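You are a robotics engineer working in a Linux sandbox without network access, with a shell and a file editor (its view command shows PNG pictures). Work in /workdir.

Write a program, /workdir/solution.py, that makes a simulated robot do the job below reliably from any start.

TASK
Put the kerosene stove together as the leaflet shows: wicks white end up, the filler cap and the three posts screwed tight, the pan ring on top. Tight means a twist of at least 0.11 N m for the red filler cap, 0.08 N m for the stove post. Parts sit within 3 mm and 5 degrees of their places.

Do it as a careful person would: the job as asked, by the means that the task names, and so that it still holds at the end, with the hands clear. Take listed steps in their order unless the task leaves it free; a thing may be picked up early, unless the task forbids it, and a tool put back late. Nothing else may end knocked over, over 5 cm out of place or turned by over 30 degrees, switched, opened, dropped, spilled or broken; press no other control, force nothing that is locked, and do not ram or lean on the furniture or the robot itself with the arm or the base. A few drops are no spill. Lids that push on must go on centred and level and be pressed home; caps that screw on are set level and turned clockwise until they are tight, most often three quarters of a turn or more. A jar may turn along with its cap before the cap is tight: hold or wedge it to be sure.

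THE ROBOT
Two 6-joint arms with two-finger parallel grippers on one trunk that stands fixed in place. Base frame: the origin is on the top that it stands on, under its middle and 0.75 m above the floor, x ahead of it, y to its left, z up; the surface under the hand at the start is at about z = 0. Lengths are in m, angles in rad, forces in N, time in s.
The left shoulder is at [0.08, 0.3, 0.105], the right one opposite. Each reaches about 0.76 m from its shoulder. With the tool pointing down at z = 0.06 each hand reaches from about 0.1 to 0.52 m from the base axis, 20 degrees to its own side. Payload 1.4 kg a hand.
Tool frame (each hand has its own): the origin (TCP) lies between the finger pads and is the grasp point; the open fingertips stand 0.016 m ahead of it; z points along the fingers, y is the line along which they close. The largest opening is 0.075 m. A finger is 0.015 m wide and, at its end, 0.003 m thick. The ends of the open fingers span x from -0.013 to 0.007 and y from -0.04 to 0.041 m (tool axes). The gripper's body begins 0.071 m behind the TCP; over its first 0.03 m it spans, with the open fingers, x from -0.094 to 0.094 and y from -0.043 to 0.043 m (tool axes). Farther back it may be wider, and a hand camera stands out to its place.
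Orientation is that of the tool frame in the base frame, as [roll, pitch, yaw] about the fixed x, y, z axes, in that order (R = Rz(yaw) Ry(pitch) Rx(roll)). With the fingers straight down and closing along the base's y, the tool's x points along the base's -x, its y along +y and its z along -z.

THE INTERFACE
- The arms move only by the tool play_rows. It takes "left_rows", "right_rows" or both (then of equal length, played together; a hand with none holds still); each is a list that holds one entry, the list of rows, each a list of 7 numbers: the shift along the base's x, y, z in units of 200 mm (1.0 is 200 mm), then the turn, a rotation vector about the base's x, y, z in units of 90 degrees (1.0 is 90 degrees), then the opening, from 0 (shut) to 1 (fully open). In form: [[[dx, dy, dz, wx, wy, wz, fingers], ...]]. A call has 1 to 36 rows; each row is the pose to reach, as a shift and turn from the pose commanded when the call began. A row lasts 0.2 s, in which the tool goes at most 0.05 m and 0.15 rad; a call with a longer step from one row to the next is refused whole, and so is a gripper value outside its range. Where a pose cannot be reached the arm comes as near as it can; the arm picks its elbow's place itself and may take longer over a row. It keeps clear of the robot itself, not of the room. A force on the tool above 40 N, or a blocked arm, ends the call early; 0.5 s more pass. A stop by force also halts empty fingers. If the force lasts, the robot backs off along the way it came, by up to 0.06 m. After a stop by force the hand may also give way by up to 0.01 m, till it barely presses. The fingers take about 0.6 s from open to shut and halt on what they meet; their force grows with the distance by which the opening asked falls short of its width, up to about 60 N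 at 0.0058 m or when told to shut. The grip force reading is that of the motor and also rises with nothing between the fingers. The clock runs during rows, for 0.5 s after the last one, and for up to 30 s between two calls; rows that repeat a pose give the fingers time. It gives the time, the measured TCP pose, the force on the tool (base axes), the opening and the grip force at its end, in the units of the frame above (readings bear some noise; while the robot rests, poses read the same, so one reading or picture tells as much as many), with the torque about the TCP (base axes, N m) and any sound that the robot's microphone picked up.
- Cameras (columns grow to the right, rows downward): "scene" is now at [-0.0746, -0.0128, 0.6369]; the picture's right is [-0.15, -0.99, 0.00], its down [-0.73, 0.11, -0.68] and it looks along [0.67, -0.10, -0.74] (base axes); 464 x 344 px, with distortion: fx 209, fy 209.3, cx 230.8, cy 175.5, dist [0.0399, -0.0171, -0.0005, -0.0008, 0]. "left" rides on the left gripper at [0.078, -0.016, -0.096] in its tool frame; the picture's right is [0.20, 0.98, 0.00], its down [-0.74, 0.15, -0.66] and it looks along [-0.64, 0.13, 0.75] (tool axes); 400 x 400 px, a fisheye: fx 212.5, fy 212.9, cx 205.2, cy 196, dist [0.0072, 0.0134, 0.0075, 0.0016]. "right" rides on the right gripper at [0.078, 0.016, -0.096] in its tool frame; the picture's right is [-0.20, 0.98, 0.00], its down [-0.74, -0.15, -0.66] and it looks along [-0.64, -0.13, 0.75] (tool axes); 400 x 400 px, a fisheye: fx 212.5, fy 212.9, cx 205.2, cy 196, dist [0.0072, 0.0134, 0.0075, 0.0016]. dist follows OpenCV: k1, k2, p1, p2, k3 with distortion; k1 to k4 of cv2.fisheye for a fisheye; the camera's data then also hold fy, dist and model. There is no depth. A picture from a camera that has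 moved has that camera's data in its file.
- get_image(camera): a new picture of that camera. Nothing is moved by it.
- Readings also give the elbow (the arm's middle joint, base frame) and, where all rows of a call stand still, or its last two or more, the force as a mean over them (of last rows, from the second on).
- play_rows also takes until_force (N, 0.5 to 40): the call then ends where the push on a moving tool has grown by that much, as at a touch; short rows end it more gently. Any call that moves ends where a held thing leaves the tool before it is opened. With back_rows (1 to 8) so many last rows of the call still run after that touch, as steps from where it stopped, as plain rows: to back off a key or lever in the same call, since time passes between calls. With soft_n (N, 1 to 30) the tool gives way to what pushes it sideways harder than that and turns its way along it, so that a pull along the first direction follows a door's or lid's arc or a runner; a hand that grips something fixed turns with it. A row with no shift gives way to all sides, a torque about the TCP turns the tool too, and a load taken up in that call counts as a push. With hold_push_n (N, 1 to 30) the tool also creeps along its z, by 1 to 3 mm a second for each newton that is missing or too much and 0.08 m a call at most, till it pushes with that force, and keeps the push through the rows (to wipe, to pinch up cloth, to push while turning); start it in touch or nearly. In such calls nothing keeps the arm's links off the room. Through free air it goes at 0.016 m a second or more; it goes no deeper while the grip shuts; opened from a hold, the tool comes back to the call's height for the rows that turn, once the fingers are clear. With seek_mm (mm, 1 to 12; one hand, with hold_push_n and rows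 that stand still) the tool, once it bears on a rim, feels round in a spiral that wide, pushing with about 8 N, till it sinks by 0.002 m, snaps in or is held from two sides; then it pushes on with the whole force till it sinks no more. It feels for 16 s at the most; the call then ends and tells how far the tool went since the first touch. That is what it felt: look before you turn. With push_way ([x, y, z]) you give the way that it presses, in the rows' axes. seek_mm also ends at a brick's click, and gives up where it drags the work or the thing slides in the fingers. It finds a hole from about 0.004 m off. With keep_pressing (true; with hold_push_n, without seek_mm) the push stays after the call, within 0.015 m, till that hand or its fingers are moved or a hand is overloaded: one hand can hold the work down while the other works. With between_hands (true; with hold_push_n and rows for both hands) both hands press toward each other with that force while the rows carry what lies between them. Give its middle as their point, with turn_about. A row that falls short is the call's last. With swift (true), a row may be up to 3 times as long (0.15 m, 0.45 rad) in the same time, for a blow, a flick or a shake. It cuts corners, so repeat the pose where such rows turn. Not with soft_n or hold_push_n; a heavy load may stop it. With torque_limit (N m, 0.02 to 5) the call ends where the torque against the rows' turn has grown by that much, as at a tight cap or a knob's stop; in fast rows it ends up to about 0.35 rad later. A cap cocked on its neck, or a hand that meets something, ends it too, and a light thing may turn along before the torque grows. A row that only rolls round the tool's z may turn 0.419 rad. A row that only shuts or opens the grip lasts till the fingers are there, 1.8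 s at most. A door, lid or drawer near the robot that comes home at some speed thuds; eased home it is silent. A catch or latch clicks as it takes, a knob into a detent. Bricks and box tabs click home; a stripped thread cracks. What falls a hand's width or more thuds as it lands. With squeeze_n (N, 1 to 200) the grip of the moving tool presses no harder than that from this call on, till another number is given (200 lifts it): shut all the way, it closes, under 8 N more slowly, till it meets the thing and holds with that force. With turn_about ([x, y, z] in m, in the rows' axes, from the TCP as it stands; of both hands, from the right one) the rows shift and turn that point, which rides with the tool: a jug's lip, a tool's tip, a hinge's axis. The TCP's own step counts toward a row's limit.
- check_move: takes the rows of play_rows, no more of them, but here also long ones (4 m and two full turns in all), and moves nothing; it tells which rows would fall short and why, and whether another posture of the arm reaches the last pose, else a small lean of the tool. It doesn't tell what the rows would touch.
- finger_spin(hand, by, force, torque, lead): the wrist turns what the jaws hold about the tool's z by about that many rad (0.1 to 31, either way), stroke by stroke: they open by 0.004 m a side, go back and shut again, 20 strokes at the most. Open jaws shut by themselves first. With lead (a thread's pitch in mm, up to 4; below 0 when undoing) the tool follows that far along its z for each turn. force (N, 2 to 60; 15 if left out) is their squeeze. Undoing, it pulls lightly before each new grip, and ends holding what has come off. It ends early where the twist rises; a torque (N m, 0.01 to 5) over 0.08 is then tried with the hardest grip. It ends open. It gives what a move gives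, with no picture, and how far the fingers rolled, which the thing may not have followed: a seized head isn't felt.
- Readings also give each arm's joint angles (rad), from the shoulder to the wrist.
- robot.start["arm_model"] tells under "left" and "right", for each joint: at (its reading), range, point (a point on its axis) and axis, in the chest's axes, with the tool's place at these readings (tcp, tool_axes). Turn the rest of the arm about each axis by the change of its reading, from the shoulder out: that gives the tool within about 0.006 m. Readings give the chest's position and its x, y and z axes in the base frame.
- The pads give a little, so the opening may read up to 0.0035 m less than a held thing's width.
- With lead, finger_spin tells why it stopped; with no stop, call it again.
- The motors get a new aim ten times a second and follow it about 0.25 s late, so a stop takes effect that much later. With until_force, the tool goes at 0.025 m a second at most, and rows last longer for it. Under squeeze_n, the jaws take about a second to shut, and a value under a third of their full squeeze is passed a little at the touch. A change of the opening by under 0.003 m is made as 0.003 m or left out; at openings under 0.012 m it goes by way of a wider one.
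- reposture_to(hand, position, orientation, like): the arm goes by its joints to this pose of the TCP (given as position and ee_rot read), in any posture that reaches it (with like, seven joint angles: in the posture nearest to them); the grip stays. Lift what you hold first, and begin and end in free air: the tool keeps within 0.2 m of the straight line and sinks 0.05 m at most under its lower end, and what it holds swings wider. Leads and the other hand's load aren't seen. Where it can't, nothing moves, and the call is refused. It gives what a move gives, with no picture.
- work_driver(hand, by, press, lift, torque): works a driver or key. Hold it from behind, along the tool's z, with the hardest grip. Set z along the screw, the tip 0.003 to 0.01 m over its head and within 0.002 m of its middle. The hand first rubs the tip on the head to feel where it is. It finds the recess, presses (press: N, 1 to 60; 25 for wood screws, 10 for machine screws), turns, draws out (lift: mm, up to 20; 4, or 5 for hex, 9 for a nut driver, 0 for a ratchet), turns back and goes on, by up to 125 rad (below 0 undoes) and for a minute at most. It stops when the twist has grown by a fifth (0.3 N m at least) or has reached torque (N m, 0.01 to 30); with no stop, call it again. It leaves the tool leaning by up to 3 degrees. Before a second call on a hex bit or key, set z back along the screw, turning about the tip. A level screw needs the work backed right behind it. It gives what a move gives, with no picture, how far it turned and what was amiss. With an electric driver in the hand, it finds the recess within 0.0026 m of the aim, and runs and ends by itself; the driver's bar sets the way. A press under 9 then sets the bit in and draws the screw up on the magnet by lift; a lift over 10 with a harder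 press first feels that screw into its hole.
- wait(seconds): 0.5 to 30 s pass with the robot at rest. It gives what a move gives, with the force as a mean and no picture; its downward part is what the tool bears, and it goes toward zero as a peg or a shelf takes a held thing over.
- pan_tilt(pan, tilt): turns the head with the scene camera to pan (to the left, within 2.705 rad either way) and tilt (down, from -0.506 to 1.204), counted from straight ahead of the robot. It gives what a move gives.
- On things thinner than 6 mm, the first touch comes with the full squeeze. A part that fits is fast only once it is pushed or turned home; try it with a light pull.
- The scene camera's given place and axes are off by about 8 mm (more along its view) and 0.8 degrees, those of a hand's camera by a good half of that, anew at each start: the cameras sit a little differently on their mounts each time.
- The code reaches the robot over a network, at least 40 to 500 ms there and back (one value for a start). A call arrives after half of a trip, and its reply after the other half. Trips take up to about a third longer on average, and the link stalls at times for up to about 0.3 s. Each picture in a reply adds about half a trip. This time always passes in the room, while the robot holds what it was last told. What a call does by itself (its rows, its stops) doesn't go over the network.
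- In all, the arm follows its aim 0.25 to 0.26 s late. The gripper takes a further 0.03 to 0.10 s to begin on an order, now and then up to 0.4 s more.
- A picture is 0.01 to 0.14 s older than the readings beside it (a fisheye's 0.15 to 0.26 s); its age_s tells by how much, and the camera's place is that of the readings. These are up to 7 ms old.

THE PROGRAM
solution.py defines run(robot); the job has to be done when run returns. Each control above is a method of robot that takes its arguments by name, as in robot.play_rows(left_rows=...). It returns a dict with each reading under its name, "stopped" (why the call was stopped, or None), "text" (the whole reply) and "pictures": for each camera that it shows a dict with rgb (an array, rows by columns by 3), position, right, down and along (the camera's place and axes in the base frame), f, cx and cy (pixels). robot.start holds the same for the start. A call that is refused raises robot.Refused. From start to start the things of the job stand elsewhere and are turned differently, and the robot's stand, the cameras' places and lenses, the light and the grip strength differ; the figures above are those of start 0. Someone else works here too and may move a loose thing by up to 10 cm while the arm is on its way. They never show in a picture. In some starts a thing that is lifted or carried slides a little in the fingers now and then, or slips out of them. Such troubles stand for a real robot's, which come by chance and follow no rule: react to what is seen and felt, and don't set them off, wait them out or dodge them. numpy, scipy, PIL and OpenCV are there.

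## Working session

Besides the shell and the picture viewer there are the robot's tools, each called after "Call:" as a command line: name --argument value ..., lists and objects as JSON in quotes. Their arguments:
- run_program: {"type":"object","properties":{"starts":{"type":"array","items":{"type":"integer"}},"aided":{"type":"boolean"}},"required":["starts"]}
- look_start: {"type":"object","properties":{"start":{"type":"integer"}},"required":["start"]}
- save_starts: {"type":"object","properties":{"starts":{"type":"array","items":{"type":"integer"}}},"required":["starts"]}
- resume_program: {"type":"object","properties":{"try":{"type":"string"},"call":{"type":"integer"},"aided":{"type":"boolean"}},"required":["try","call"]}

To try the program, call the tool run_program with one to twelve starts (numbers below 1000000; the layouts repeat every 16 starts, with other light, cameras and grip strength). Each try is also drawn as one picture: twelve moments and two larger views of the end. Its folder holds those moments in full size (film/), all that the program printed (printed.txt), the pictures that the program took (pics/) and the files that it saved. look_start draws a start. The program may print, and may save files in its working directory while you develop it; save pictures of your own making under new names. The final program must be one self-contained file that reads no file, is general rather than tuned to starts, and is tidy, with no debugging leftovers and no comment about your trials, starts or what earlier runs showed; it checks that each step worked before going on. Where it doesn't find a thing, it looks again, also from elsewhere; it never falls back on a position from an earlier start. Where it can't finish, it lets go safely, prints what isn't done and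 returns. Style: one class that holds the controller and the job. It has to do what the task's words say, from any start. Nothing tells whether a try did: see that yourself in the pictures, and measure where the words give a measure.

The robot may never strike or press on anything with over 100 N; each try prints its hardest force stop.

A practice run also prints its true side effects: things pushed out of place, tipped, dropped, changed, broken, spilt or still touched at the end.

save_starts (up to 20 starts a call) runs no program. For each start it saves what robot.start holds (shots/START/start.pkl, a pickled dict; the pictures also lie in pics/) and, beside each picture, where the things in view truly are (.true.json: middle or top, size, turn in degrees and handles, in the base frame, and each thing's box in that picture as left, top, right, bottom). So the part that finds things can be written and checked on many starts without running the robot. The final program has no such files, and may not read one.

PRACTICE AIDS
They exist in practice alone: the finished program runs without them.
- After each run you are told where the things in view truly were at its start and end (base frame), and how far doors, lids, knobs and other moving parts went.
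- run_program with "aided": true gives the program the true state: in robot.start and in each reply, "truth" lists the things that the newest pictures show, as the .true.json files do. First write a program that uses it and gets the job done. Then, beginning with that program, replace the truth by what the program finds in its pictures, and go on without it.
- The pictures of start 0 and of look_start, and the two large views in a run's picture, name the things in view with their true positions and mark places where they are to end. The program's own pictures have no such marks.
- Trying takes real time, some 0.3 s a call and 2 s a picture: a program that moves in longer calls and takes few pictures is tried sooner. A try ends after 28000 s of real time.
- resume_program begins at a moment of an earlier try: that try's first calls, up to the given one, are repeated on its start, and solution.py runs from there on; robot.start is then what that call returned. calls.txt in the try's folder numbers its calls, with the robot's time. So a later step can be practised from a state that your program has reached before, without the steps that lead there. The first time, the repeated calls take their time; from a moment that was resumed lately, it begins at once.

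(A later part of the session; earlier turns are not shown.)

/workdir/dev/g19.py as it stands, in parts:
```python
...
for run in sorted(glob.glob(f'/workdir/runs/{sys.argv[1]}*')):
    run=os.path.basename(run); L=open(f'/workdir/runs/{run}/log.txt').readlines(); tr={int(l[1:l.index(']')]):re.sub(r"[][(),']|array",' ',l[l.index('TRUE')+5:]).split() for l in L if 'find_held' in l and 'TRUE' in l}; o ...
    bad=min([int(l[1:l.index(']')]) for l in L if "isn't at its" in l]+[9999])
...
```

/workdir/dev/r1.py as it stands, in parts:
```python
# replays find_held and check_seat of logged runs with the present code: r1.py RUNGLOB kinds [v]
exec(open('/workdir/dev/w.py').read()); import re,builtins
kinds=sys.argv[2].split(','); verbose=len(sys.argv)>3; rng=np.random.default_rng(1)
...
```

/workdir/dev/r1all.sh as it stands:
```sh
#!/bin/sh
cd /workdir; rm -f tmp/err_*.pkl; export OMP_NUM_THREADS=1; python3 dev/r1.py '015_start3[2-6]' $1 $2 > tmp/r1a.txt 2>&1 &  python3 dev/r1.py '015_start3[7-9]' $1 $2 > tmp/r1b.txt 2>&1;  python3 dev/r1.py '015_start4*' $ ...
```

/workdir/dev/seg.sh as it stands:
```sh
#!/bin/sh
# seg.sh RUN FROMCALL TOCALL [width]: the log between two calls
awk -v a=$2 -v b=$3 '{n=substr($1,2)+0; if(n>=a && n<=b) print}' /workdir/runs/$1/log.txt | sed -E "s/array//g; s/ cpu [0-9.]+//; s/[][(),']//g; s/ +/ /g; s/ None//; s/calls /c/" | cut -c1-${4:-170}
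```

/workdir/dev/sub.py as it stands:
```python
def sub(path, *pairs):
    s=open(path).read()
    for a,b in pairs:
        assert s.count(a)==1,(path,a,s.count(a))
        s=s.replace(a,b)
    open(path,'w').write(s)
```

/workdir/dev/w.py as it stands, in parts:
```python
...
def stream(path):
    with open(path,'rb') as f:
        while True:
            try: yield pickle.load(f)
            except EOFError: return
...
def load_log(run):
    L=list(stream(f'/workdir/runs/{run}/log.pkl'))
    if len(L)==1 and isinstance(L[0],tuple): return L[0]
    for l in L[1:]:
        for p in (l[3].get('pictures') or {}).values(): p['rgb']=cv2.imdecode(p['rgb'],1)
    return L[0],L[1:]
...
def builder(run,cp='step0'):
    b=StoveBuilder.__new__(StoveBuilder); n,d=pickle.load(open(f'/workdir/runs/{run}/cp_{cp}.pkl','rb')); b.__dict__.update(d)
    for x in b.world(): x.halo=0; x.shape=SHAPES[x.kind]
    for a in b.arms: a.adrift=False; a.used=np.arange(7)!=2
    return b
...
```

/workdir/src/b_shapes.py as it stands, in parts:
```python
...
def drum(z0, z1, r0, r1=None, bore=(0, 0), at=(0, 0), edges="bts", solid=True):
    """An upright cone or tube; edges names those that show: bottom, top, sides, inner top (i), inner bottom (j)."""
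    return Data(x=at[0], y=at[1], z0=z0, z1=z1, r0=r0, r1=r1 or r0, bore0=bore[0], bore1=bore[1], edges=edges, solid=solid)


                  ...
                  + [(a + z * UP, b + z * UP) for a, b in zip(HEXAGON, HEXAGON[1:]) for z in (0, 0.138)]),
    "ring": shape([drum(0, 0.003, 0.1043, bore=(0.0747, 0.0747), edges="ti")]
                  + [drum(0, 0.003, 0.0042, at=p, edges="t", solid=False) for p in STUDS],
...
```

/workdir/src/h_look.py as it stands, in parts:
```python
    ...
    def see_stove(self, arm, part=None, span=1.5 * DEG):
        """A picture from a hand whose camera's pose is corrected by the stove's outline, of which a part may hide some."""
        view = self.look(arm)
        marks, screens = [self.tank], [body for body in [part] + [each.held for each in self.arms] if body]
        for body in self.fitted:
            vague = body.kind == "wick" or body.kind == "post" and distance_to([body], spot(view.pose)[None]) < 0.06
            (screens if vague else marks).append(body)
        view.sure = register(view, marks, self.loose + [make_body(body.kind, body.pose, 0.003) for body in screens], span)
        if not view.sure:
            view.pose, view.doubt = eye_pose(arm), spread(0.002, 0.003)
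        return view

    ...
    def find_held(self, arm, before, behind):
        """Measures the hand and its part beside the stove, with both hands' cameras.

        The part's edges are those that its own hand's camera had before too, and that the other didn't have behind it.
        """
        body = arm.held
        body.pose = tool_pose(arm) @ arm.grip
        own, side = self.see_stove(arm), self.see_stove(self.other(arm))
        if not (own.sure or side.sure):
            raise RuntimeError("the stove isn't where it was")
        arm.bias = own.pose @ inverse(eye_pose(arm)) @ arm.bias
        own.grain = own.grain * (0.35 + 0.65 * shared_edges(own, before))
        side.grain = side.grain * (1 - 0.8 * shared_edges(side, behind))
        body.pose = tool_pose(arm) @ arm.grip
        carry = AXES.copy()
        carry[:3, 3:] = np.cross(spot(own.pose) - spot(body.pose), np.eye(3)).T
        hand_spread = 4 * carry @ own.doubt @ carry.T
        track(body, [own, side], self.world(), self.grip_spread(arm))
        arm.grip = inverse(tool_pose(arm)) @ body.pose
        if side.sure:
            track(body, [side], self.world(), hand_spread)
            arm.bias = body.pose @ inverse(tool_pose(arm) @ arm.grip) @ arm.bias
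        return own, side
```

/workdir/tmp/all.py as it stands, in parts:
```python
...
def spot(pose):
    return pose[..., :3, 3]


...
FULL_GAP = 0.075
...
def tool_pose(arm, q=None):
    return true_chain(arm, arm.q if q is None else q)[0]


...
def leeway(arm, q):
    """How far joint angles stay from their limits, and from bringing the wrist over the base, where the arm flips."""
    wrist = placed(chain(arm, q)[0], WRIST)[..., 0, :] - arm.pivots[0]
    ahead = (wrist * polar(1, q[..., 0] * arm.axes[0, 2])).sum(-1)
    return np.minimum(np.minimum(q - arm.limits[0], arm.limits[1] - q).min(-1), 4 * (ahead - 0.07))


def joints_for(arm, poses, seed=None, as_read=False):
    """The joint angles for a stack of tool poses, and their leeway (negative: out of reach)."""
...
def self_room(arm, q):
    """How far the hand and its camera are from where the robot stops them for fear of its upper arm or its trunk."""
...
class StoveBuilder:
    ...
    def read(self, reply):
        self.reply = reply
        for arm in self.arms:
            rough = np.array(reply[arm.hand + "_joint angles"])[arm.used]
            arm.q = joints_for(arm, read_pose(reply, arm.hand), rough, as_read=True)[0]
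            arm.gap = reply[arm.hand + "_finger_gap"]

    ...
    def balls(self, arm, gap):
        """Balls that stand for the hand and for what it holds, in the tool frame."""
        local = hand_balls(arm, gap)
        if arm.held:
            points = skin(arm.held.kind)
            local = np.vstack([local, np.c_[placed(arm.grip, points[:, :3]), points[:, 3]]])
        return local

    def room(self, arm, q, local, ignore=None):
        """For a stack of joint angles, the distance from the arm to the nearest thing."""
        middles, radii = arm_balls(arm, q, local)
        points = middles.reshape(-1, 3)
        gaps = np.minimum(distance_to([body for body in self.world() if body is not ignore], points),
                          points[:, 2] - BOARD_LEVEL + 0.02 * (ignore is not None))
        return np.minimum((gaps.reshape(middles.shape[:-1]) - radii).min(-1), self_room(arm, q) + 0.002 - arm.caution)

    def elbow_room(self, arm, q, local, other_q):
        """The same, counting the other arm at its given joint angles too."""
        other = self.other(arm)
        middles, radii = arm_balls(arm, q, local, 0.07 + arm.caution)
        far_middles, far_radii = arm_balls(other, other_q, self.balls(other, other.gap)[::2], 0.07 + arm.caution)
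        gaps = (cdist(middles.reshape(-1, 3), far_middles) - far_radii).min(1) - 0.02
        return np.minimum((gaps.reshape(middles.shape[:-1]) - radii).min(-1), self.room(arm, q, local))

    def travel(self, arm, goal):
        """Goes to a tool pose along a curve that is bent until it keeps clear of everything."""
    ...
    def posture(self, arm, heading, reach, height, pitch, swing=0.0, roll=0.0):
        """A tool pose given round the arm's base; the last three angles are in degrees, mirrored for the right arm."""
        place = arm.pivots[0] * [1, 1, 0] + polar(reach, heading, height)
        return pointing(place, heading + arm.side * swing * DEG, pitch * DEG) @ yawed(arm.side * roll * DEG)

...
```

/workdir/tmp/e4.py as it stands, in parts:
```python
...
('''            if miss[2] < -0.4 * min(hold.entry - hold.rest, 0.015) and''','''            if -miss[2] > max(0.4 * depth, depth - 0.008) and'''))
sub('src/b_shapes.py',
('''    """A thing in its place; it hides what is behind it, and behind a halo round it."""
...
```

```bash
cd /workdir && python3 - <<'E'
exec(open('/workdir/dev/sub.py').read())
sub('src/b_shapes.py',('''bore=(0.0747, 0.0747), edges="ti")]''','''bore=(0.0747, 0.0747), edges="t"), drum(0, 0.003, 0.0747, edges="t", solid=False)]'''))
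E
dev/r1all.sh ring v; cp tmp/r1a.txt tmp/r1a_old.txt; grep -h "^3[25] " tmp/r1a.txt | sed -E "s/[][(),']//g; s/ +/ /g" | cut -c1-200 | awk 'NR%3==0'; sed -i 's/hand_spread = 4 \*/hand_spread = 1 */' src/h_look.py; dev/r1all.sh ring; sed -i 's/hand_spread = 1 \*/hand_spread = 4 */' src/h_look.py
```

```text
ring     down    13 med 0.8 rms 1.01 90% 1.3 max 2.4 >2.5: 0 z -0.3+-0.6
ring     hover   53 med 1.2 rms 1.34 90% 1.9 max 2.4 >2.5: 0 z -0.6+-0.8
32 691 ring right 388/477 402/502 123 178 141 272 err 0.4 1.8 0.6 tilt 0.5 true 0 bias 2.2 0.1 0.8 -0.3 0.2 -0. side -1.1 -0.1 -1.7 0.1
32 721 SEAT ring True 321/445 297/343 | 0.52 0.5 1.8 -0.2 0.4 0.7 -0. | true -0. 1. 0. 0
35 692 ring right 397/557 244/304 133 182 147 240 err -0.3 -0.2 -0.5 tilt 1.2 true 0 bias 0.8 -0.6 -1. 0. 0.2 0.4 side -1.9 -0.3 1.3 0.2
35 719 ring right 430/524 244/297 129 196 172 257 err 0.5 0.8 -0.8 tilt 1.1 true 0 bias 1.3 -0.6 -0.6 -0.2 0.3 0.7 side -4. 0. 0.8 0.6
35 748 ring right 424/536 252/285 109 192 170 251 err -0.2 0.1 0.8 tilt 0.6 true 0 bias -1.5 1.2 1. -0.7 -0. 0. side -3.8 -0.1 0.3 0.5
35 778 ring right 439/539 231/290 102 187 177 247 err -0.4 -0.3 0.3 tilt 2.2 true 2 bias -0.4 -0.4 1. -0.5 0.1 0.2 side -2.3 -1. 2.2 0.5
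35 805 ring right 406/489 255/304 112 196 160 259 err 0.3 -0.9 0. tilt 0.5 true 2 bias -0.3 -1.4 -0.1 0.2 -0.4 0.5 side -4.1 0.2 0.7 0.7
35 843 ring right 414/490 268/324 125 192 159 253 err 0.7 0.2 -0.9 tilt 1.1 true 1 bias 1. -1.1 -1.6 -0.1 0.1 0.7 side -3.8 0.7 -0.1 0.6
35 872 ring right 382/486 278/325 123 192 160 250 err 0.8 0.8 0.8 tilt 4.7 true 5 bias -0.3 -0.5 0.1 -0.5 -0.1 0.2 side -3.7 -0.2 0.6 0.6
35 886 ring right 299/392 268/305 123 194 153 250 err -0.2 1.9 -0.7 tilt 3.4 true 3 bias 0.6 -2.1 -2.1 0.3 -0.1 0.5 side -4. 0.7 -0.1 0.5
35 901 ring right 280/372 258/306 121 197 141 250 err 1.1 0.8 -0.4 tilt 4.1 true 3 bias 0. -1.5 -2.6 0.4 -0.3 0.6 side -3.6 0.1 0.5 0.5
35 913 ring right 267/356 261/306 117 194 142 249 err 1.7 0.3 -0.3 tilt 4.4 true 4 bias -0.2 -1. -2.5 -0. -0.4 0.5 side -3.9 0.5 0.4 0.5
35 952 ring right 451/528 272/317 126 188 168 254 err -1.4 0.6 0.4 tilt 1.0 true 1 bias -0.4 0.7 1.7 -1. 0.2 -0.2 side -3.6 1.4 -0.1 0.2
35 972 ring right 434/549 264/331 115 188 148 248 err -0.2 0.2 -0. tilt 0.9 true 0 bias -0.5 -0.3 -0.2 -0. 0.1 0.2 side -2.7 0.3 1. 0.2
35 995 ring right 456/526 284/342 105 190 155 255 err 0.8 0.2 -1.3 tilt 2.1 true 1 bias 0.2 -0.4 -0.8 -0.2 0.2 0.2 side -3.2 0.9 0.9 0.2
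ring     down    13 med 0.7 rms 0.93 90% 1.2 max 2.1 >2.5: 0 z -0.1+-0.5
ring     hover   53 med 0.9 rms 1.12 90% 1.7 max 2.7 >2.5: 1 z -0.2+-0.5
```

```bash
cd /workdir && sed -i 's/hand_spread = 4 \*/hand_spread = 2 */; s/eye_pose(arm), spread(0.002, 0.003)/eye_pose(arm), spread(0.003, 0.004)/' src/h_look.py && dev/seg.sh 015_start43 456 520 190; dev/seg.sh 015_start41 589 625 260; dev/seg.sh 015_start32 640 660 260
```

```text
456 SEAT post reg 161/203 113/129 cert 0.63 0.4 -0. -0.8 -0.4 -0.5 1.7 TRUE -43. 79. 64 tilt 0 yaw -89.0 tank 0.269 0.003 -91.0 mine 274.8 7.8 -1.1 t 1110.3 
456 checkpoint step12
456 === PICK post left score 0.79 pitch 28 az -64 -70 sweep 60 168.2 -2.9 -0. t 1110.3
457 travel c1 right 1. 1. -2.9 t 1116.2
458 travel c1 left 0.7 1.8 1.4 t 1121.8
460 glide c1 left True 2.9 2.5 -7.3 0.6 0.6 0.3
462 settle c2 0.5 0.7 -1.6 -1. 1.3 0.2
463 set_fingers c1 left gap 0.0144 30.8
463 picked cert 0.69 168. -3.3 -0.7 0. -0. -57.5 gap 0.0144 TRUE 169. -3. 0 tilt 1 
464 lift c1 left 0.045 z 0.182
465 travel c1 right -1.6 0.9 5.3 t 1136.9
467 travel c1 left 0.8 0.9 -3. t 1141.7
469 glide c1 left True 0.5 1.6 -1.2 0.6 0.1 0. 
471 find_held c2 reg 152/189 142/173 251/348 148 170 94 127 at -41.5 -75. 87. 1.4 -0.2 -68.7 pinch -0.2 -1.8 121.6 TRUE -44. -75. 87 tilt 1 
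473 settle c2 0.6 -0. 2. 1.6 0.8 4. 
475 find_held c2 reg 141/194 254/350 148 170 99 127 at -45.4 -78.5 89.2 0.1 0. -66.4 pinch -0.1 -1.7 121.6 TRUE -46. -77. 89 tilt 1 
475 settle c0 -0.2 -0.3 1.7 1.5 0.7 3.6
477 glide c1 left True 1. -1.5 3.1 -0.5 -0.9 -0.4
479 find_held c2 reg 102/150 246/339 155 171 110 133 at -44.9 -78. 67.9 0.5 -0.7 -71.2 pinch -0.1 -1.6 123.1 TRUE -46. -77. 69 tilt 0 
479 put c15 t 1155.7
479 PRINT the right hand finds no clear way
480 lift c1 left 0.037 z 0.235
481 travel c1 left 3. 0.3 2.6 t 1167.5
482 travel c1 right 3. -0.5 -1.7 t 1171.4
484 find_stove c4 271.8 9.1 9. 0. 0. -2.3 reg 166/206 203/221
485 travel c1 right 0.5 -0.2 2.7 t 1176.0
487 travel c1 left -0.2 3.2 4.2 t 1181.9
489 glide c1 left True 0.8 2.2 1.3 -0.1 -0.1 0.3
491 find_held c2 reg 154/194 136/178 249/342 147 168 114 125 at -41.6 -88.2 91.1 -2.9 -5.6 -68.6 pinch 0.2 -1.5 121.3 TRUE -47. -80. 90 tilt 6 
492 glide c1 left True -2. 2.1 4.2 -0.8 -0.3 -0.7
495 settle c3 -0.1 0.4 0.7 -0.2 -0.3 -1.3
497 find_held c2 reg 150/185 242/338 153 168 95 128 at -46.8 -77.9 87.7 -0.7 -2. -71.4 pinch 0.4 -1.3 121.2 TRUE -50. -75. 87 tilt 2 
498 settle c1 0. -0.3 1.7 -0.3 -1.1 -2.3
500 glide c1 left True -1.4 0.5 3.5 -0.4 -0.3 -0.5
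502 find_held c2 reg 138/173 224/319 153 167 101 133 at -45. -77.8 68.2 0.3 -0.6 -70.8 pinch 0.1 -1.5 122.5 TRUE -48. -77. 69 tilt 0 
502 put c18 t 1200.4
502 PRINT the right hand finds no clear way
503 lift c1 left 0.037 z 0.246
504 travel c1 left 2. 0.3 3. t 1211.4
505 travel c1 right -0.1 -1.4 -3.5 t 1215.2
507 find_stove c4 272. 9.1 9. 0. 0. -2.6 reg 162/205 210/226
508 travel c1 left 1.3 -0.2 1.7 t 1220.0
509 glide c1 left True -4. 4.3 10.8 -0.2 0.2 0.2
510 set_fingers c1 left gap 0.0403 0.1
511 lift c1 left 0.04 z 0.193
511 === PICK post right score 0.80 pitch 35 az 61 50 sweep 60 170.8 -0.3 -0.7 t 1227.3
512 travel c1 left 2.4 0.5 2.3 t 1231.8
513 travel c1 right -2.1 0.3 0.8 t 1237.3
514 picked cert 0.10 165.6 4.9 -0.6 -0. -0.1 63.8 gap 0.0403 TRUE 90. -4. 64 tilt 0 
514 PRINT the post isnt where it was
515 set_fingers c1 right gap 0.0403 0.1
516 lift c1 right 0.04 z 0.219
517 travel c1 right -0.9 0.6 -0.2 t 1245.4
519 find_stove c3 272. 9.2 9. -0. 0. -2.7 reg 155/205 203/221
520 travel c1 right -1.5 0.1 -1.9 t 1249.7
589 SEAT post reg 86/105 162/241 cert 0.67 -0.6 1.2 -0.9 0.5 -0.4 -3.8 TRUE -45. -78. 64 tilt 0 yaw -82.0 tank 0.321 -0.003 -89.0 mine 304.9 -10.7 0.8 t 1531.3 
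589 checkpoint step13
589 === PICK shield left score 0.03 pitch 46 az -10 -60 sweep 0 68.4 323.1 0. t 1531.3
590 travel c1 left 5.2 -0.4 3.8 t 1538.5
592 glide c1 left True 1.1 2.5 -2.6 0.8 0.3 0.9
594 settle c2 0.2 1.3 -1.8 -0.4 0.9 2. 
595 set_fingers c1 left gap 0.0034 34.9
595 picked cert 0.69 69.7 321.9 0. 0. 0. -10.8 gap 0.0034 TRUE 56. 326. 0 tilt 1 
596 lift c1 left 0.045 z 0.132
597 travel c1 right -1.1 -0.1 6. t 1554.6
599 !! play_rows {stopped: stopped in row 11 left hand: the held thing left the tool; the commanded pose is now the measured one stopped in row 11 left hand: the held thing left the tool; the commanded pose is now the measured one}
599 PRINT the heat shield slipped out of the left hand
600 set_fingers c1 left gap 0.0129 0.0
601 lift c1 left 0.04 z 0.366
602 travel c1 left 1.1 -0.5 2.2 t 1566.7
603 travel c1 right 1.2 -1. -1.4 t 1570.8
605 find_stove c4 305.1 -10.9 9. 0. 0. 0.8 reg 241/292 226/292
606 travel c1 left 1.1 1.1 0.6 t 1575.6
608 travel c1 left -1.3 -1.1 2. t 1579.0
610 travel c1 left 0.9 1.5 -1.7 t 1583.4
612 travel c1 left 0.4 -3. -2.5 t 1587.7
614 travel c1 left -2.6 -1.9 2.1 t 1592.6
616 travel c1 left -4.1 -1.8 -4.2 t 1596.9
618 travel c1 left -0.1 0.8 -2.3 t 1600.3
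620 travel c1 right -2.3 -0.1 1.7 t 1606.8
622 travel c1 right 1.6 1.6 5.3 t 1610.3
624 travel c1 right 0.3 -0.3 1.9 t 1614.1
640 SEAT shield reg 331/579 UNSURE121/313 cert 0.68 -2.7 -0.3 -2.1 -0.4 0.7 -0. TRUE 0. 0. 100 tilt 0 yaw -33.0 tank 0.32 -0.045 -92.0 mine 321.2 -46.4 -3. t 1663.7 
640 checkpoint step14
640 === PICK ring right score 1.79 pitch 40 az -60 60 sweep 0 132.8 -268.7 -0. t 1663.7
641 travel c1 right 4.9 0.9 9.7 t 1671.8
643 glide c1 right True -0.6 0.4 1.8 -0.3 -1. 0.2
643 settle c0 -0.5 0.4 3.9 -0.3 -1. 0.2
644 set_fingers c1 right gap 0.0038 60.4
644 picked cert 0.64 130.3 -268.2 0.7 -0. -0. -116.8 gap 0.0038 TRUE 119. -280. 0 tilt 0 
645 !! play_rows {stopped: stopped in row 10 right hand: the held thing left the tool; the commanded pose is now the measured one stopped in row 10 right hand: the held thing left the tool; the commanded pose is now the measured one}
645 PRINT the pan ring slipped out of the right hand
646 set_fingers c1 right gap 0.0141 0.1
647 lift c1 right 0.04 z 0.111
648 travel c1 left 2.1 -1.2 -3.2 t 1689.1
649 travel c1 right -2.9 -1. 1.1 t 1694.3
651 find_stove c4 320. -43.7 9. -0. 0. -2.2 reg 188/224 204/276
652 travel c1 right -2.8 1.3 -2.8 t 1700.0
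654 travel c1 right 0.2 -0.4 -1.6 t 1703.5
655 look_for c4 ring 125.5 -276.7 -0. -0. -0. 3.8
655 === PICK ring right score 1.80 pitch 40 az -58 60 sweep 0 125.5 -276.7 -0. t 1703.5
656 travel c1 right 1.9 -0.5 2.2 t 1709.4
658 glide c1 right True 0.5 -0.9 -0.3 0.1 0.3 -0.3
658 settle c0 0.4 -1. 1.7 0.1 0.3 -0.3
659 set_fingers c1 right gap 0.0038 59.8
659 picked cert 0.65 124.8 -274. 0.4 -0. -0. -116. gap 0.0038 TRUE 117. -283. 0 tilt 0 
660 lift c1 right 0.045 z 0.062
```

```bash
cd /workdir && grep -c "left the tool" runs/01[0-5]*/log.txt | grep -v ":0"; python3 - <<'E'
exec(open('/workdir/dev/w.py').read())
for run,ns in (('015_start41',(596,597,599,600)),('015_start32',(644,645,646))):
    for L in stream(f'runs/{run}/log.pkl'):
        if isinstance(L,tuple) and L[0] in ns:
            n,name,kw,o=L; print(run,n,{k:(np.array(v).shape if 'rows' in k else v) for k,v in kw.items()}); print('   ',o['text'][:700].replace('\n',' | ')) if n in (599,645) else 0
E
ls runs/015_start41 runs/015_start41/film | head -40; ls runs | head -70 | tr '\n' ' '
```

```text
runs/012_start10/log.txt:1
runs/012_start12/log.txt:1
runs/012_start15/log.txt:2
runs/012_start4/log.txt:1
runs/012_start7/log.txt:1
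runs/012_start9/log.txt:1
runs/013_start21/log.txt:1
runs/013_start27/log.txt:3
runs/015_start32/log.txt:1
runs/015_start41/log.txt:1
runs/015_start44/log.txt:3
015_start41 596 {'left_rows': (1, 11, 7)}
015_start41 597 {'right_rows': (1, 18, 7)}
015_start41 599 {'left_rows': (1, 20, 7)}
    time_s: 1558.8 | left_position: [0.367, 0.105, 0.3265] | left_ee_rot: [3.054, 1.0, 2.426] | left_ft_force: [0.8, -0.3, -0.2] | left_moment: [-0.03, 0.0, 0.01] | left_finger_gap: 0.0 | left_grasp_force: 6.7 | left_joint angles: [0.553, -0.197, 0.0, 1.47, 0.867, 1.52, -0.087] | left_elbow: [0.0329, 0.317, 0.364] | right_position: [0.2736, -0.115, 0.1968] | right_ee_rot: [3.126, 0.949, -1.998] | right_ft_force: [0.4, 0.0, -0.2] | right_moment: [0.01, 0.01, 0.0] | right_finger_gap: 0.0749 | right_grasp_force: 0.0 | right_joint angles: [0.457, -0.524, 0.0, 2.15, 0.698, 1.016, -0.447] | right_elbow: [-0.0401, -0.3491, 0.3338] | left joints allow a turn about the tool's z of: [1.92, -2.094] | chest position: [-0.0, -0.0002, 0.1051] | c
015_start41 600 {'left_rows': (1, 2, 7)}
015_start32 644 {'right_rows': (1, 2, 7), 'squeeze_n': 60}
015_start32 645 {'right_rows': (1, 11, 7)}
    time_s: 1680.5 | left_position: [0.2196, 0.0151, 0.1823] | left_ee_rot: [3.096, 0.901, 2.698] | left_ft_force: [-0.4, 0.1, 0.3] | left_moment: [-0.03, 0.05, -0.05] | left_finger_gap: 0.0749 | left_grasp_force: 0.0 | left_joint angles: [1.319, -0.23, 0.0, 1.974, 0.754, 2.251, 0.661] | left_elbow: [0.0498, 0.3391, 0.362] | right_position: [0.4667, -0.371, 0.0759] | right_ee_rot: [3.033, 0.686, 2.014] | right_ft_force: [1.0, -0.5, -1.8] | right_moment: [0.01, -0.07, -0.04] | right_finger_gap: 0.0 | right_grasp_force: 45.6 | right_joint angles: [-0.04, 0.241, 0.0, 1.826, 0.607, 2.103, 0.918] | right_elbow: [0.143, -0.303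, 0.361] | right joints allow a turn about the tool's z of: [1.047, -3.142] | chest position: [0.0001, -0.0, 0.1
015_start32 646 {'right_rows': (1, 2, 7)}
runs/015_start41:
calls.txt
cp_step0.pkl
cp_step1.pkl
cp_step10.pkl
cp_step11.pkl
cp_step12.pkl
cp_step13.pkl
cp_step2.pkl
cp_step3.pkl
cp_step4.pkl
cp_step5.pkl
cp_step6.pkl
cp_step7.pkl
cp_step8.pkl
cp_step9.pkl
film
film.png
log.pkl
log.txt
pics
printed.txt
solution.py
views.pkl

runs/015_start41/film:
00_0s.png
01_58s.png
02_121s.png
03_198s.png
04_318s.png
05_441s.png
06_676s.png
07_882s.png
08_1089s.png
09_1350s.png
10_1579s.png
11_1921s.png
002_start1 003_start1 004_start2 004_start3 004_start5 005_start2 006_start2 007_start2 008_start2 008_start3 008_start5 008_start6 009_start1 010_start1 011_start2 011_start3 011_start5 011_start6 012_start0 012_start10 012_start11 012_start12 012_start15 012_start4 012_start7 012_start9 013_start16 013_start17 013_start18 013_start19 013_start20 013_start21 013_start22 013_start24 013_start27 013_start28 013_start29 013_start31 015_start32 015_start33 015_start34 015_start35 015_start36 015_start37 015_start38 015_start39 015_start41 015_start43 015_start44 015_start47 
```

```bash
cd /workdir && for f in runs/012_*/log.txt runs/013_*/log.txt runs/015_*/log.txt; do grep -n "left the tool" $f | cut -d: -f1 | while read ln; do echo "== $f: $(head -$ln $f | grep '=== PICK' | tail -1 | cut -c1-50) | $(head -$((ln-1)) $f | tail -1 | sed -E 's/array//g; s/ cpu [0-9.]+//; s/[][(),]//g; s/ +/ /g' | cut -c1-60) | $(sed -n ${ln}p $f | cut -c1-70)"; done; done; python3 - <<'E'
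exec(open('/workdir/dev/w.py').read())
for run,ns in (('015_start41',(599,)),('015_start32',(645,))):
    for L in stream(f'runs/{run}/log.pkl'):
        if isinstance(L,tuple) and L[0] in ns: print(L[3]['text'][700:].replace('\n',' | '))
E
cat runs/015_start41/printed.txt | tail -12
```

```text
== runs/012_start10/log.txt: [683] === PICK post right score 1.17 pitch 42 az 5 | 757 PRINT Stopped: the right hand can't reach its goal. Not  | [758]   !! play_rows {'stopped': 'stopped in row 8 (right hand): the h
== runs/012_start12/log.txt: [26] === PICK cap left score -1.00 pitch 32 az 20  | 134 PRINT the filler cap doesn't get tight; trying again | [135]   !! play_rows {'stopped': 'stopped in row 8 (left hand): the he
== runs/012_start15/log.txt: [436] === PICK post right score 0.96 pitch 42 az 5 | 554 glide calls 1 'right' True 0.2 -0.3 -20. -3.4 1.1 1.5 | [555]   !! play_rows {'stopped': 'stopped in row 7 (right hand): the h
== runs/012_start15/log.txt: [575] === PICK post right score 0.73 pitch 42 az 5 | 644 stroke calls 1 True -60 'gap' 0.0275 -11. -13.8 -6.7 -2. | [645]   !! play_rows {'stopped': 'stopped in row 13 (right hand): the 
== runs/012_start4/log.txt: [52] === PICK cap right score -1.51 pitch 32 az 30 | 150 PRINT the filler cap doesn't get tight; trying again | [151]   !! play_rows {'stopped': 'stopped in row 9 (right hand): the h
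== runs/012_start7/log.txt: [443] === PICK post right score 1.16 pitch 42 az 5 | 518 PRINT Stopped: the right hand can't reach its goal. Not  | [519]   !! play_rows {'stopped': 'stopped in row 9 (right hand): the h
== runs/012_start9/log.txt: [26] === PICK cap left score -1.11 pitch 32 az 20  | 114 PRINT the filler cap doesn't get tight; trying again | [115]   !! play_rows {'stopped': 'stopped in row 8 (left hand): the he
== runs/013_start21/log.txt: [453] === PICK post left score 1.31 pitch 50 az -6 | 519 stroke calls 1 True -67 '' 'gap' 0.0273 2.9 -1.4 -1.6 -0 | [520]   !! play_rows {'stopped': 'stopped in row 11 (left hand): the h
== runs/013_start27/log.txt: [419] === PICK post right score 0.98 pitch 50 az 5 | 472 stroke calls 1 True -120 '' 'gap' 0.0271 3.1 4.4 0.9 0.1 | [473]   !! play_rows {'stopped': 'stopped in row 26 (right hand): the 
== runs/013_start27/log.txt: [478] === PICK post right score 1.07 pitch 50 az 5 | 484 stroke calls 1 True -120 '' 'gap' 0.0273 3.2 0.3 -2.2 -0 | [485]   !! play_rows {'stopped': 'stopped in row 19 (right hand): the 
== runs/013_start27/log.txt: [533] === PICK shield left score 0.03 pitch 46 az  | 537 picked cert 0.65 59.8 312.5 -0.6 0.1 0.2 -10.4 gap 0.003 | [538]   !! play_rows {'stopped': 'stopped in row 8 (left hand): the he
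== runs/015_start32/log.txt: [640] === PICK ring right score 1.79 pitch 40 az - | 644 picked cert 0.64 130.3 -268.2 0.7 -0. -0. -116.8 gap 0.0 | [645]   !! play_rows {'stopped': 'stopped in row 10 (right hand): the 
== runs/015_start41/log.txt: [589] === PICK shield left score 0.03 pitch 46 az  | 597 travel calls 1 'right' -1.1 -0.1 6. 't' 1554.6 | [599]   !! play_rows {'stopped': 'stopped in row 11 (left hand): the h
== runs/015_start44/log.txt: [634] === PICK post right score 1.43 pitch 50 az 4 | 717 stroke calls 3 True 0 '' 131 'gap' 0.0146 -3. 3.9 -0.1 0 | [719]   !! play_rows {'stopped': 'stopped in row 20 (right hand): the 
== runs/015_start44/log.txt: [724] === PICK post right score 1.54 pitch 50 az 4 | 729 picked cert 0.62 -43.9 -75. 61.3 0. 0. 48. gap 0.0147 'T | [731]   !! play_rows {'stopped': 'stopped in row 20 (right hand): the 
== runs/015_start44/log.txt: [773] === PICK post right score 1.52 pitch 50 az 4 | 800 stroke calls 2 True 120 '' 1375 'gap' 0.0146 -3.8 3.6 0. | [802]   !! play_rows {'stopped': 'stopped in row 25 (right hand): the 
hest axes: [[1.0, 0.0, 0.0], [0.0, 1.0, 0.0], [0.0, 0.0, 1.0]] | head pan, tilt: [-0.037, 0.915] | stopped in row 11 (left hand): the held thing left the tool; the commanded pose is now the measured one
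049] | chest axes: [[1.0, 0.0, 0.0], [0.0, 1.0, 0.0], [0.0, 0.0, 1.0]] | head pan, tilt: [-0.168, 1.028] | stopped in row 10 (right hand): the held thing left the tool; the commanded pose is now the measured one
the heat shield slipped out of the left hand
no heat shield is to be found
no heat shield is to be found
no heat shield is to be found
no heat shield is to be found
no heat shield is to be found
no heat shield is to be found
Stopped: the heat shield can't be fitted. Not fitted: heat shield, pan ring
calls 756 pics 238 real 4008 cpu 139 MB 561
```

```bash
cd /workdir && cat > dev/g23.py <<'E'
exec(open('/workdir/dev/w.py').read())
b=builder('015_start43','step12'); S=stream('/workdir/runs/015_start43/log.pkl'); next(S)
for n,name,kw,o in S:
    if n in (465,477): b.read(o); print(n,[a.q for a in b.arms],[spot(tool_pose(a)) for a in b.arms])
    if n==477: break
L,R=b.arms; b.loose=[x for x in b.loose if x.kind!='post']; R.opening=FULL_GAP
goal=b.posture(R,0.0,0.26,0.25,30,-25); end=joints_for(R,goal)[0]; print(end)
line=R.q+np.linspace(0,1,13)[:,None]*(end-R.q); local=b.balls(R,FULL_GAP)
print('elbow',b.elbow_room(R,line,local,L.q)); print('room',b.room(R,line,local)); print('self',self_room(R,line)); print('leeway',leeway(R,line))
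b.follow=lambda *a,**k:True
for s in range(5):
    b.chance=np.random.default_rng(s)
    try: b.travel(R,goal); print('ok')
    except RuntimeError as e: print(e)
E
python3 dev/g23.py
```

```text
465 [array([ 0.6416,  0.553 ,  0.8826,  1.187 ,  1.3795, -0.3322]), array([ 1.4896, -0.6875,  2.4155,  0.7679,  2.361 ,  0.7654])] [array([0.4375, 0.0096, 0.1822]), array([ 0.1718, -0.0926,  0.1408])]
477 [array([ 1.1696,  0.2286,  1.2486,  1.0882,  1.5213, -0.0846]), array([ 1.4902, -0.6885,  2.4183,  0.7675,  2.362 ,  0.764 ])] [array([ 0.2273, -0.0633,  0.2053]), array([ 0.1718, -0.0931,  0.1401])]
[-0.1049 -0.1871  1.5157  1.3691  1.3158 -0.5184]
elbow [ 0.0163 -0.0008 -0.0243 -0.0485 -0.066  -0.0713 -0.0616 -0.0401 -0.0116  0.0206  0.0547  0.0866  0.1016]
room [0.0571 0.0517 0.0518 0.0508 0.0537 0.0633 0.0781 0.0803 0.0831 0.0868 0.0914 0.0969 0.103 ]
self [0.0712 0.0678 0.0673 0.0697 0.0721 0.0741 0.0761 0.0783 0.0811 0.0848 0.0894 0.0949 0.101 ]
leeway [0.3071 0.3346 0.3621 0.3895 0.4167 0.4437 0.4676 0.4175 0.3673 0.3172 0.267  0.2169 0.1668]
ok
ok
ok
ok
ok
```

```bash
cd /workdir && wc -l src/*.py && cat build.sh && cat src/g_move.py
```

```text
  154 src/a_geom.py
   79 src/b_shapes.py
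  189 src/c_fit.py
  148 src/d_arm.py
  136 src/e_find.py
   45 src/f_parts.py
  197 src/g_move.py
  160 src/h_look.py
  180 src/i_hand.py
  119 src/j_job.py
 1407 total
#!/bin/sh
# build.sh [experiment file]: joins src/ into solution.py, with the dev harness if an experiment is named
cd /workdir
if [ -n "$1" ]; then cat src/[a-z]_*.py dev/harness.py "$1" > solution.py; else cat src/[a-z]_*.py > solution.py; fi
python3 -m py_compile solution.py && rm -rf __pycache__


class StoveBuilder:
    """Drives both arms and does the job. Steps raise RuntimeError when they can't go on."""

    def __init__(self, robot):
        self.robot = robot
        self.reply = robot.start
        self.arms = [make_arm(robot.start, hand) for hand in ("left", "right")]
        self.chance = np.random.default_rng(0)
        self.tank = None
        self.loose = []
        self.fitted = []

    # Moving the arms

    def other(self, arm):
        return self.arms[arm is self.arms[0]]

    def read(self, reply):
        self.reply = reply
        for arm in self.arms:
            rough = np.array(reply[arm.hand + "_joint angles"])[arm.used]
            arm.q = joints_for(arm, read_pose(reply, arm.hand), rough, as_read=True)[0]
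            arm.gap = reply[arm.hand + "_finger_gap"]

    def grips(self, arm, body):
        return 0.55 * HOLDS[body.kind].width < arm.gap < HOLDS[body.kind].width + 0.005

    def play(self, arm, aims, **options):
        """Sets the fingers, then sends joint aims as rows and takes over the readings; tells whether all rows ran."""
        aims = np.clip(aims, arm.limits[0] + 0.012, arm.limits[1] - 0.012)
        aims, arm.ordered = np.vstack([arm.aim] * (1 + (arm.opening != arm.ordered)) + [aims]), arm.opening
        splits = (effort(arm, aims) / (5.6 if options.get("swift") else 1.9)).astype(int)
        aims = np.vstack([np.linspace(a, b, n + 2)[1:] for a, b, n in zip(aims, aims[1:], splits)])
        for i in range(0, len(aims), 36):
            moves = move_between(chain(arm, arm.aim)[0], chain(arm, aims[i:i + 36])[0]) / np.repeat([0.2, np.pi / 2], 3)
            rows = np.c_[moves, np.full(len(moves), arm.opening / FULL_GAP)]
            reply = self.robot.play_rows(**{arm.hand + "_rows": [rows.tolist()]}, **options)
            self.read(reply)
            if arm.held and arm.ordered == 0 and not self.grips(arm, arm.held):
                name, arm.held, arm.aim = HOLDS[arm.held.kind].name, None, arm.q if reply["stopped"] else aims[i:i + 36][-1]
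                raise RuntimeError(f"the {name} slipped out of the {arm.hand} hand")
            if any("out of reach" in key for key in reply):
                arm.aim, arm.adrift, arm.caution = arm.q, True, min(arm.caution + 0.008, 0.016)
                self.regain(arm)
                return False
            if reply["stopped"]:
                arm.aim, arm.adrift = arm.q, False
                return False
            arm.aim = aims[i:i + 36][-1]
        return True

    def regain(self, arm):
        """After a row has fallen short, makes the pose as read the commanded one again, if the robot allows it here."""
        try:
            reply = self.robot.reposture_to(hand=arm.hand, position=self.reply[arm.hand + "_position"],
                                            orientation=self.reply[arm.hand + "_ee_rot"], like=self.reply[arm.hand + "_joint angles"])
        except self.robot.Refused:
            return
        arm.aim, arm.adrift = arm.q, False
        self.read(reply)

    def follow(self, arm, path, pace, free=True, **options):
        """Moves along a dense path of joint angles, easing in and out and leading each joint by its friction."""
        reached = np.r_[0, np.cumsum(effort(arm, path) + 1e-9)]
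        rows = np.arange(int(reached[-1] / pace + 4.6)) + 0.5
        done = np.r_[0, np.cumsum(np.minimum(1, np.minimum(rows / 3, rows[::-1] / 4)))]
        path = np.stack([np.interp(done / done[-1] * reached[-1], reached, angle) for angle in path.T], 1)
        speed = np.diff(path, axis=0)
        way = np.tanh(speed / (0.1 * np.abs(speed).max(1, keepdims=True) + 1e-9))
        aims = np.vstack([path[1:] + FRICTION * way, [path[-1] + FRICTION * way[-1]] * 2, path[-1]]) + arm.droop
        if not self.play(arm, np.vstack([(arm.aim + aims[0]) / 2, aims]), **options):
            return False
        slid = free & (np.abs(way[-2:].mean(0)) > 0.9) & (np.abs(path[-1] - path[0]) > 0.04)
        arm.droop += 0.4 * slid * np.clip(path[-1] - arm.q, -0.04, 0.04)
        return True

    def trace(self, arm, poses, pace, **options):
        path, margin = joints_for(arm, poses, arm.q)
        if margin[1:].min() < -0.03:
            raise RuntimeError(f"the {arm.hand} hand can't reach its goal")
        return self.follow(arm, path, pace, **options)

    def glide(self, arm, goal, pace=0.5, **options):
        """Moves the tool in a straight line."""
        now = tool_pose(arm)
        return self.trace(arm, moved(now, np.outer(np.linspace(0, 1, 12), move_between(now, goal))), pace, **options)

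    def lift(self, arm, height):
        """Raises the tool straight up, as nearly as the joints allow."""
        self.follow(arm, joints_for(arm, raised(tool_pose(arm), np.linspace(0, height, 8)), arm.q)[0], 0.6)

    def settle(self, arm, goal, point, tolerance, levers=(0.01, 0.003)):
        """Brings a point of the tool over its goal by short kicks that break single joints loose."""
        weight = np.r_[1, 1, 0.15, levers[0], levers]
        choices = np.array(list(np.ndindex((2,) * 6)))[1:]
        for kicks in range(10):
            now, pivots, axes = true_chain(arm, arm.q)
            miss = weight * move_between(now @ make_pose(point), goal @ make_pose(point))
            if np.linalg.norm(miss) < tolerance * (1 + 0.08 * kicks):
                return
            slopes = weight[:, None] * jacobian(placed(now, point), pivots, axes) * choices[:, None]
            back = slopes.transpose(0, 2, 1)
            steps = np.linalg.solve(back @ slopes + 0.015 ** 2 * AXES, back @ miss[:, None])[..., 0]
            left = miss - (slopes @ steps[..., None])[..., 0]
            risk = (left ** 2).sum(1) + ((slopes * (KICK_SCATTER + 0.3 * np.abs(steps[:, None]))) ** 2).sum((1, 2))
            step = np.clip(steps[risk.argmin()], -0.03, 0.03) * choices[risk.argmin()]
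            way, before = np.sign(step), arm.q
            side = ((way > 0) * 1, np.arange(6))
            kick = way * (FRICTION + arm.stiction[side]) + step + np.clip(step, -0.008, 0.008)
            if not self.play(arm, before + arm.droop + np.array([kick, step])):
                return
            short = np.clip(way * (step - (arm.q - before)), -0.005, 0.005)
            stuck = (way != 0) & (way * (arm.q - before) < 0.0007)
            arm.stiction[side] = np.clip(arm.stiction[side] + 0.7 * short + 0.002 * stuck, 0, STICTION + 0.015)

    def set_fingers(self, arm, opening, **options):
        arm.opening = min(opening, FULL_GAP)
        self.play(arm, arm.aim[None], **options)

    # Keeping clear

    def world(self):
        return [self.tank] + self.fitted + self.loose

    def balls(self, arm, gap):
        """Balls that stand for the hand and for what it holds, in the tool frame."""
        local = hand_balls(arm, gap)
        if arm.held:
            points = skin(arm.held.kind)
            local = np.vstack([local, np.c_[placed(arm.grip, points[:, :3]), points[:, 3]]])
        return local

    def room(self, arm, q, local, ignore=None):
        """For a stack of joint angles, the distance from the arm to the nearest thing."""
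        middles, radii = arm_balls(arm, q, local)
        points = middles.reshape(-1, 3)
        gaps = np.minimum(distance_to([body for body in self.world() if body is not ignore], points),
                          points[:, 2] - BOARD_LEVEL + 0.02 * (ignore is not None))
        return np.minimum((gaps.reshape(middles.shape[:-1]) - radii).min(-1), self_room(arm, q) + 0.002 - arm.caution)

    def elbow_room(self, arm, q, local, other_q):
        """The same, counting the other arm at its given joint angles too."""
        other = self.other(arm)
        middles, radii = arm_balls(arm, q, local, 0.07 + arm.caution)
        far_middles, far_radii = arm_balls(other, other_q, self.balls(other, other.gap)[::2], 0.07 + arm.caution)
        gaps = (cdist(middles.reshape(-1, 3), far_middles) - far_radii).min(1) - 0.02
        return np.minimum((gaps.reshape(middles.shape[:-1]) - radii).min(-1), self.room(arm, q, local))

    def travel(self, arm, goal):
        """Goes to a tool pose along a curve that is bent until it keeps clear of everything."""
        end, margin = joints_for(arm, goal)
        if margin < 0:
            raise RuntimeError(f"the {arm.hand} hand can't reach its goal")
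        local, other_q = self.balls(arm, max(arm.gap, arm.opening)), self.other(arm).q
        t = np.linspace(0, 1, 25)[:, None]
        line = arm.q + t * (end - arm.q)
        swell = np.c_[3 * t * (1 - t) ** 2, 3 * t ** 2 * (1 - t)]
        ends = self.elbow_room(arm, line[[0, -1]], local, other_q)
        rise = 0.04 * min(1, np.abs(end - arm.q).max())
        wanted = np.minimum(0.028, np.minimum(ends[0] + 2 * rise * t[:, 0], ends[1] + 2 * rise * (1 - t[:, 0])))
        bulges, width = np.zeros((1, 2, 6)), np.array([0.5, 0.5, 0.6, 0.5, 0.2, 0.2])
        for attempt in range(30):
            paths = line + swell @ bulges
            lack = np.maximum(wanted - self.elbow_room(arm, paths, local, other_q), 0)
            beyond = np.maximum(0.02 - leeway(arm, paths[:, 2:-2]), 0).sum(1)
            best = (1e4 * (lack ** 2).sum(1) + 100 * beyond + 0.2 * (bulges ** 2).sum((1, 2))).argmin()
            if lack[best].max() < 0.004 + 0.0004 * attempt and beyond[best] == 0:
                break
            bulges = bulges[best] + self.chance.normal(size=(30, 2, 6)) * width * np.linspace(0, 1, 30)[:, None, None]
        else:
            raise RuntimeError(f"the {arm.hand} hand finds no clear way")
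        if not self.follow(arm, paths[best], 1.5):
            raise RuntimeError(f"the {arm.hand} hand was stopped on its way")
        if arm.adrift:
            self.regain(arm)

    def bearing(self, arm, place):
        way = place - arm.pivots[0]
        return np.arctan2(way[..., 1], way[..., 0])

    def posture(self, arm, heading, reach, height, pitch, swing=0.0, roll=0.0):
        """A tool pose given round the arm's base; the last three angles are in degrees, mirrored for the right arm."""
        place = arm.pivots[0] * [1, 1, 0] + polar(reach, heading, height)
        return pointing(place, heading + arm.side * swing * DEG, pitch * DEG) @ yawed(arm.side * roll * DEG)

    def park(self, arm):
        goal = self.posture(arm, 0.0, 0.26, 0.25, 30, -25)
        if np.abs(move_between(tool_pose(arm), goal)).max() > 0.05:
            self.travel(arm, goal)

    def make_way(self, arm, pose, clearance=0.04):
        """Parks the other arm if it is near a pose that this one is about to take."""
        q, local = joints_for(arm, pose)[0], self.balls(arm, FULL_GAP)
        if self.elbow_room(arm, q, local, self.other(arm).q) < min(self.room(arm, q, local), clearance):
            self.park(self.other(arm))
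```

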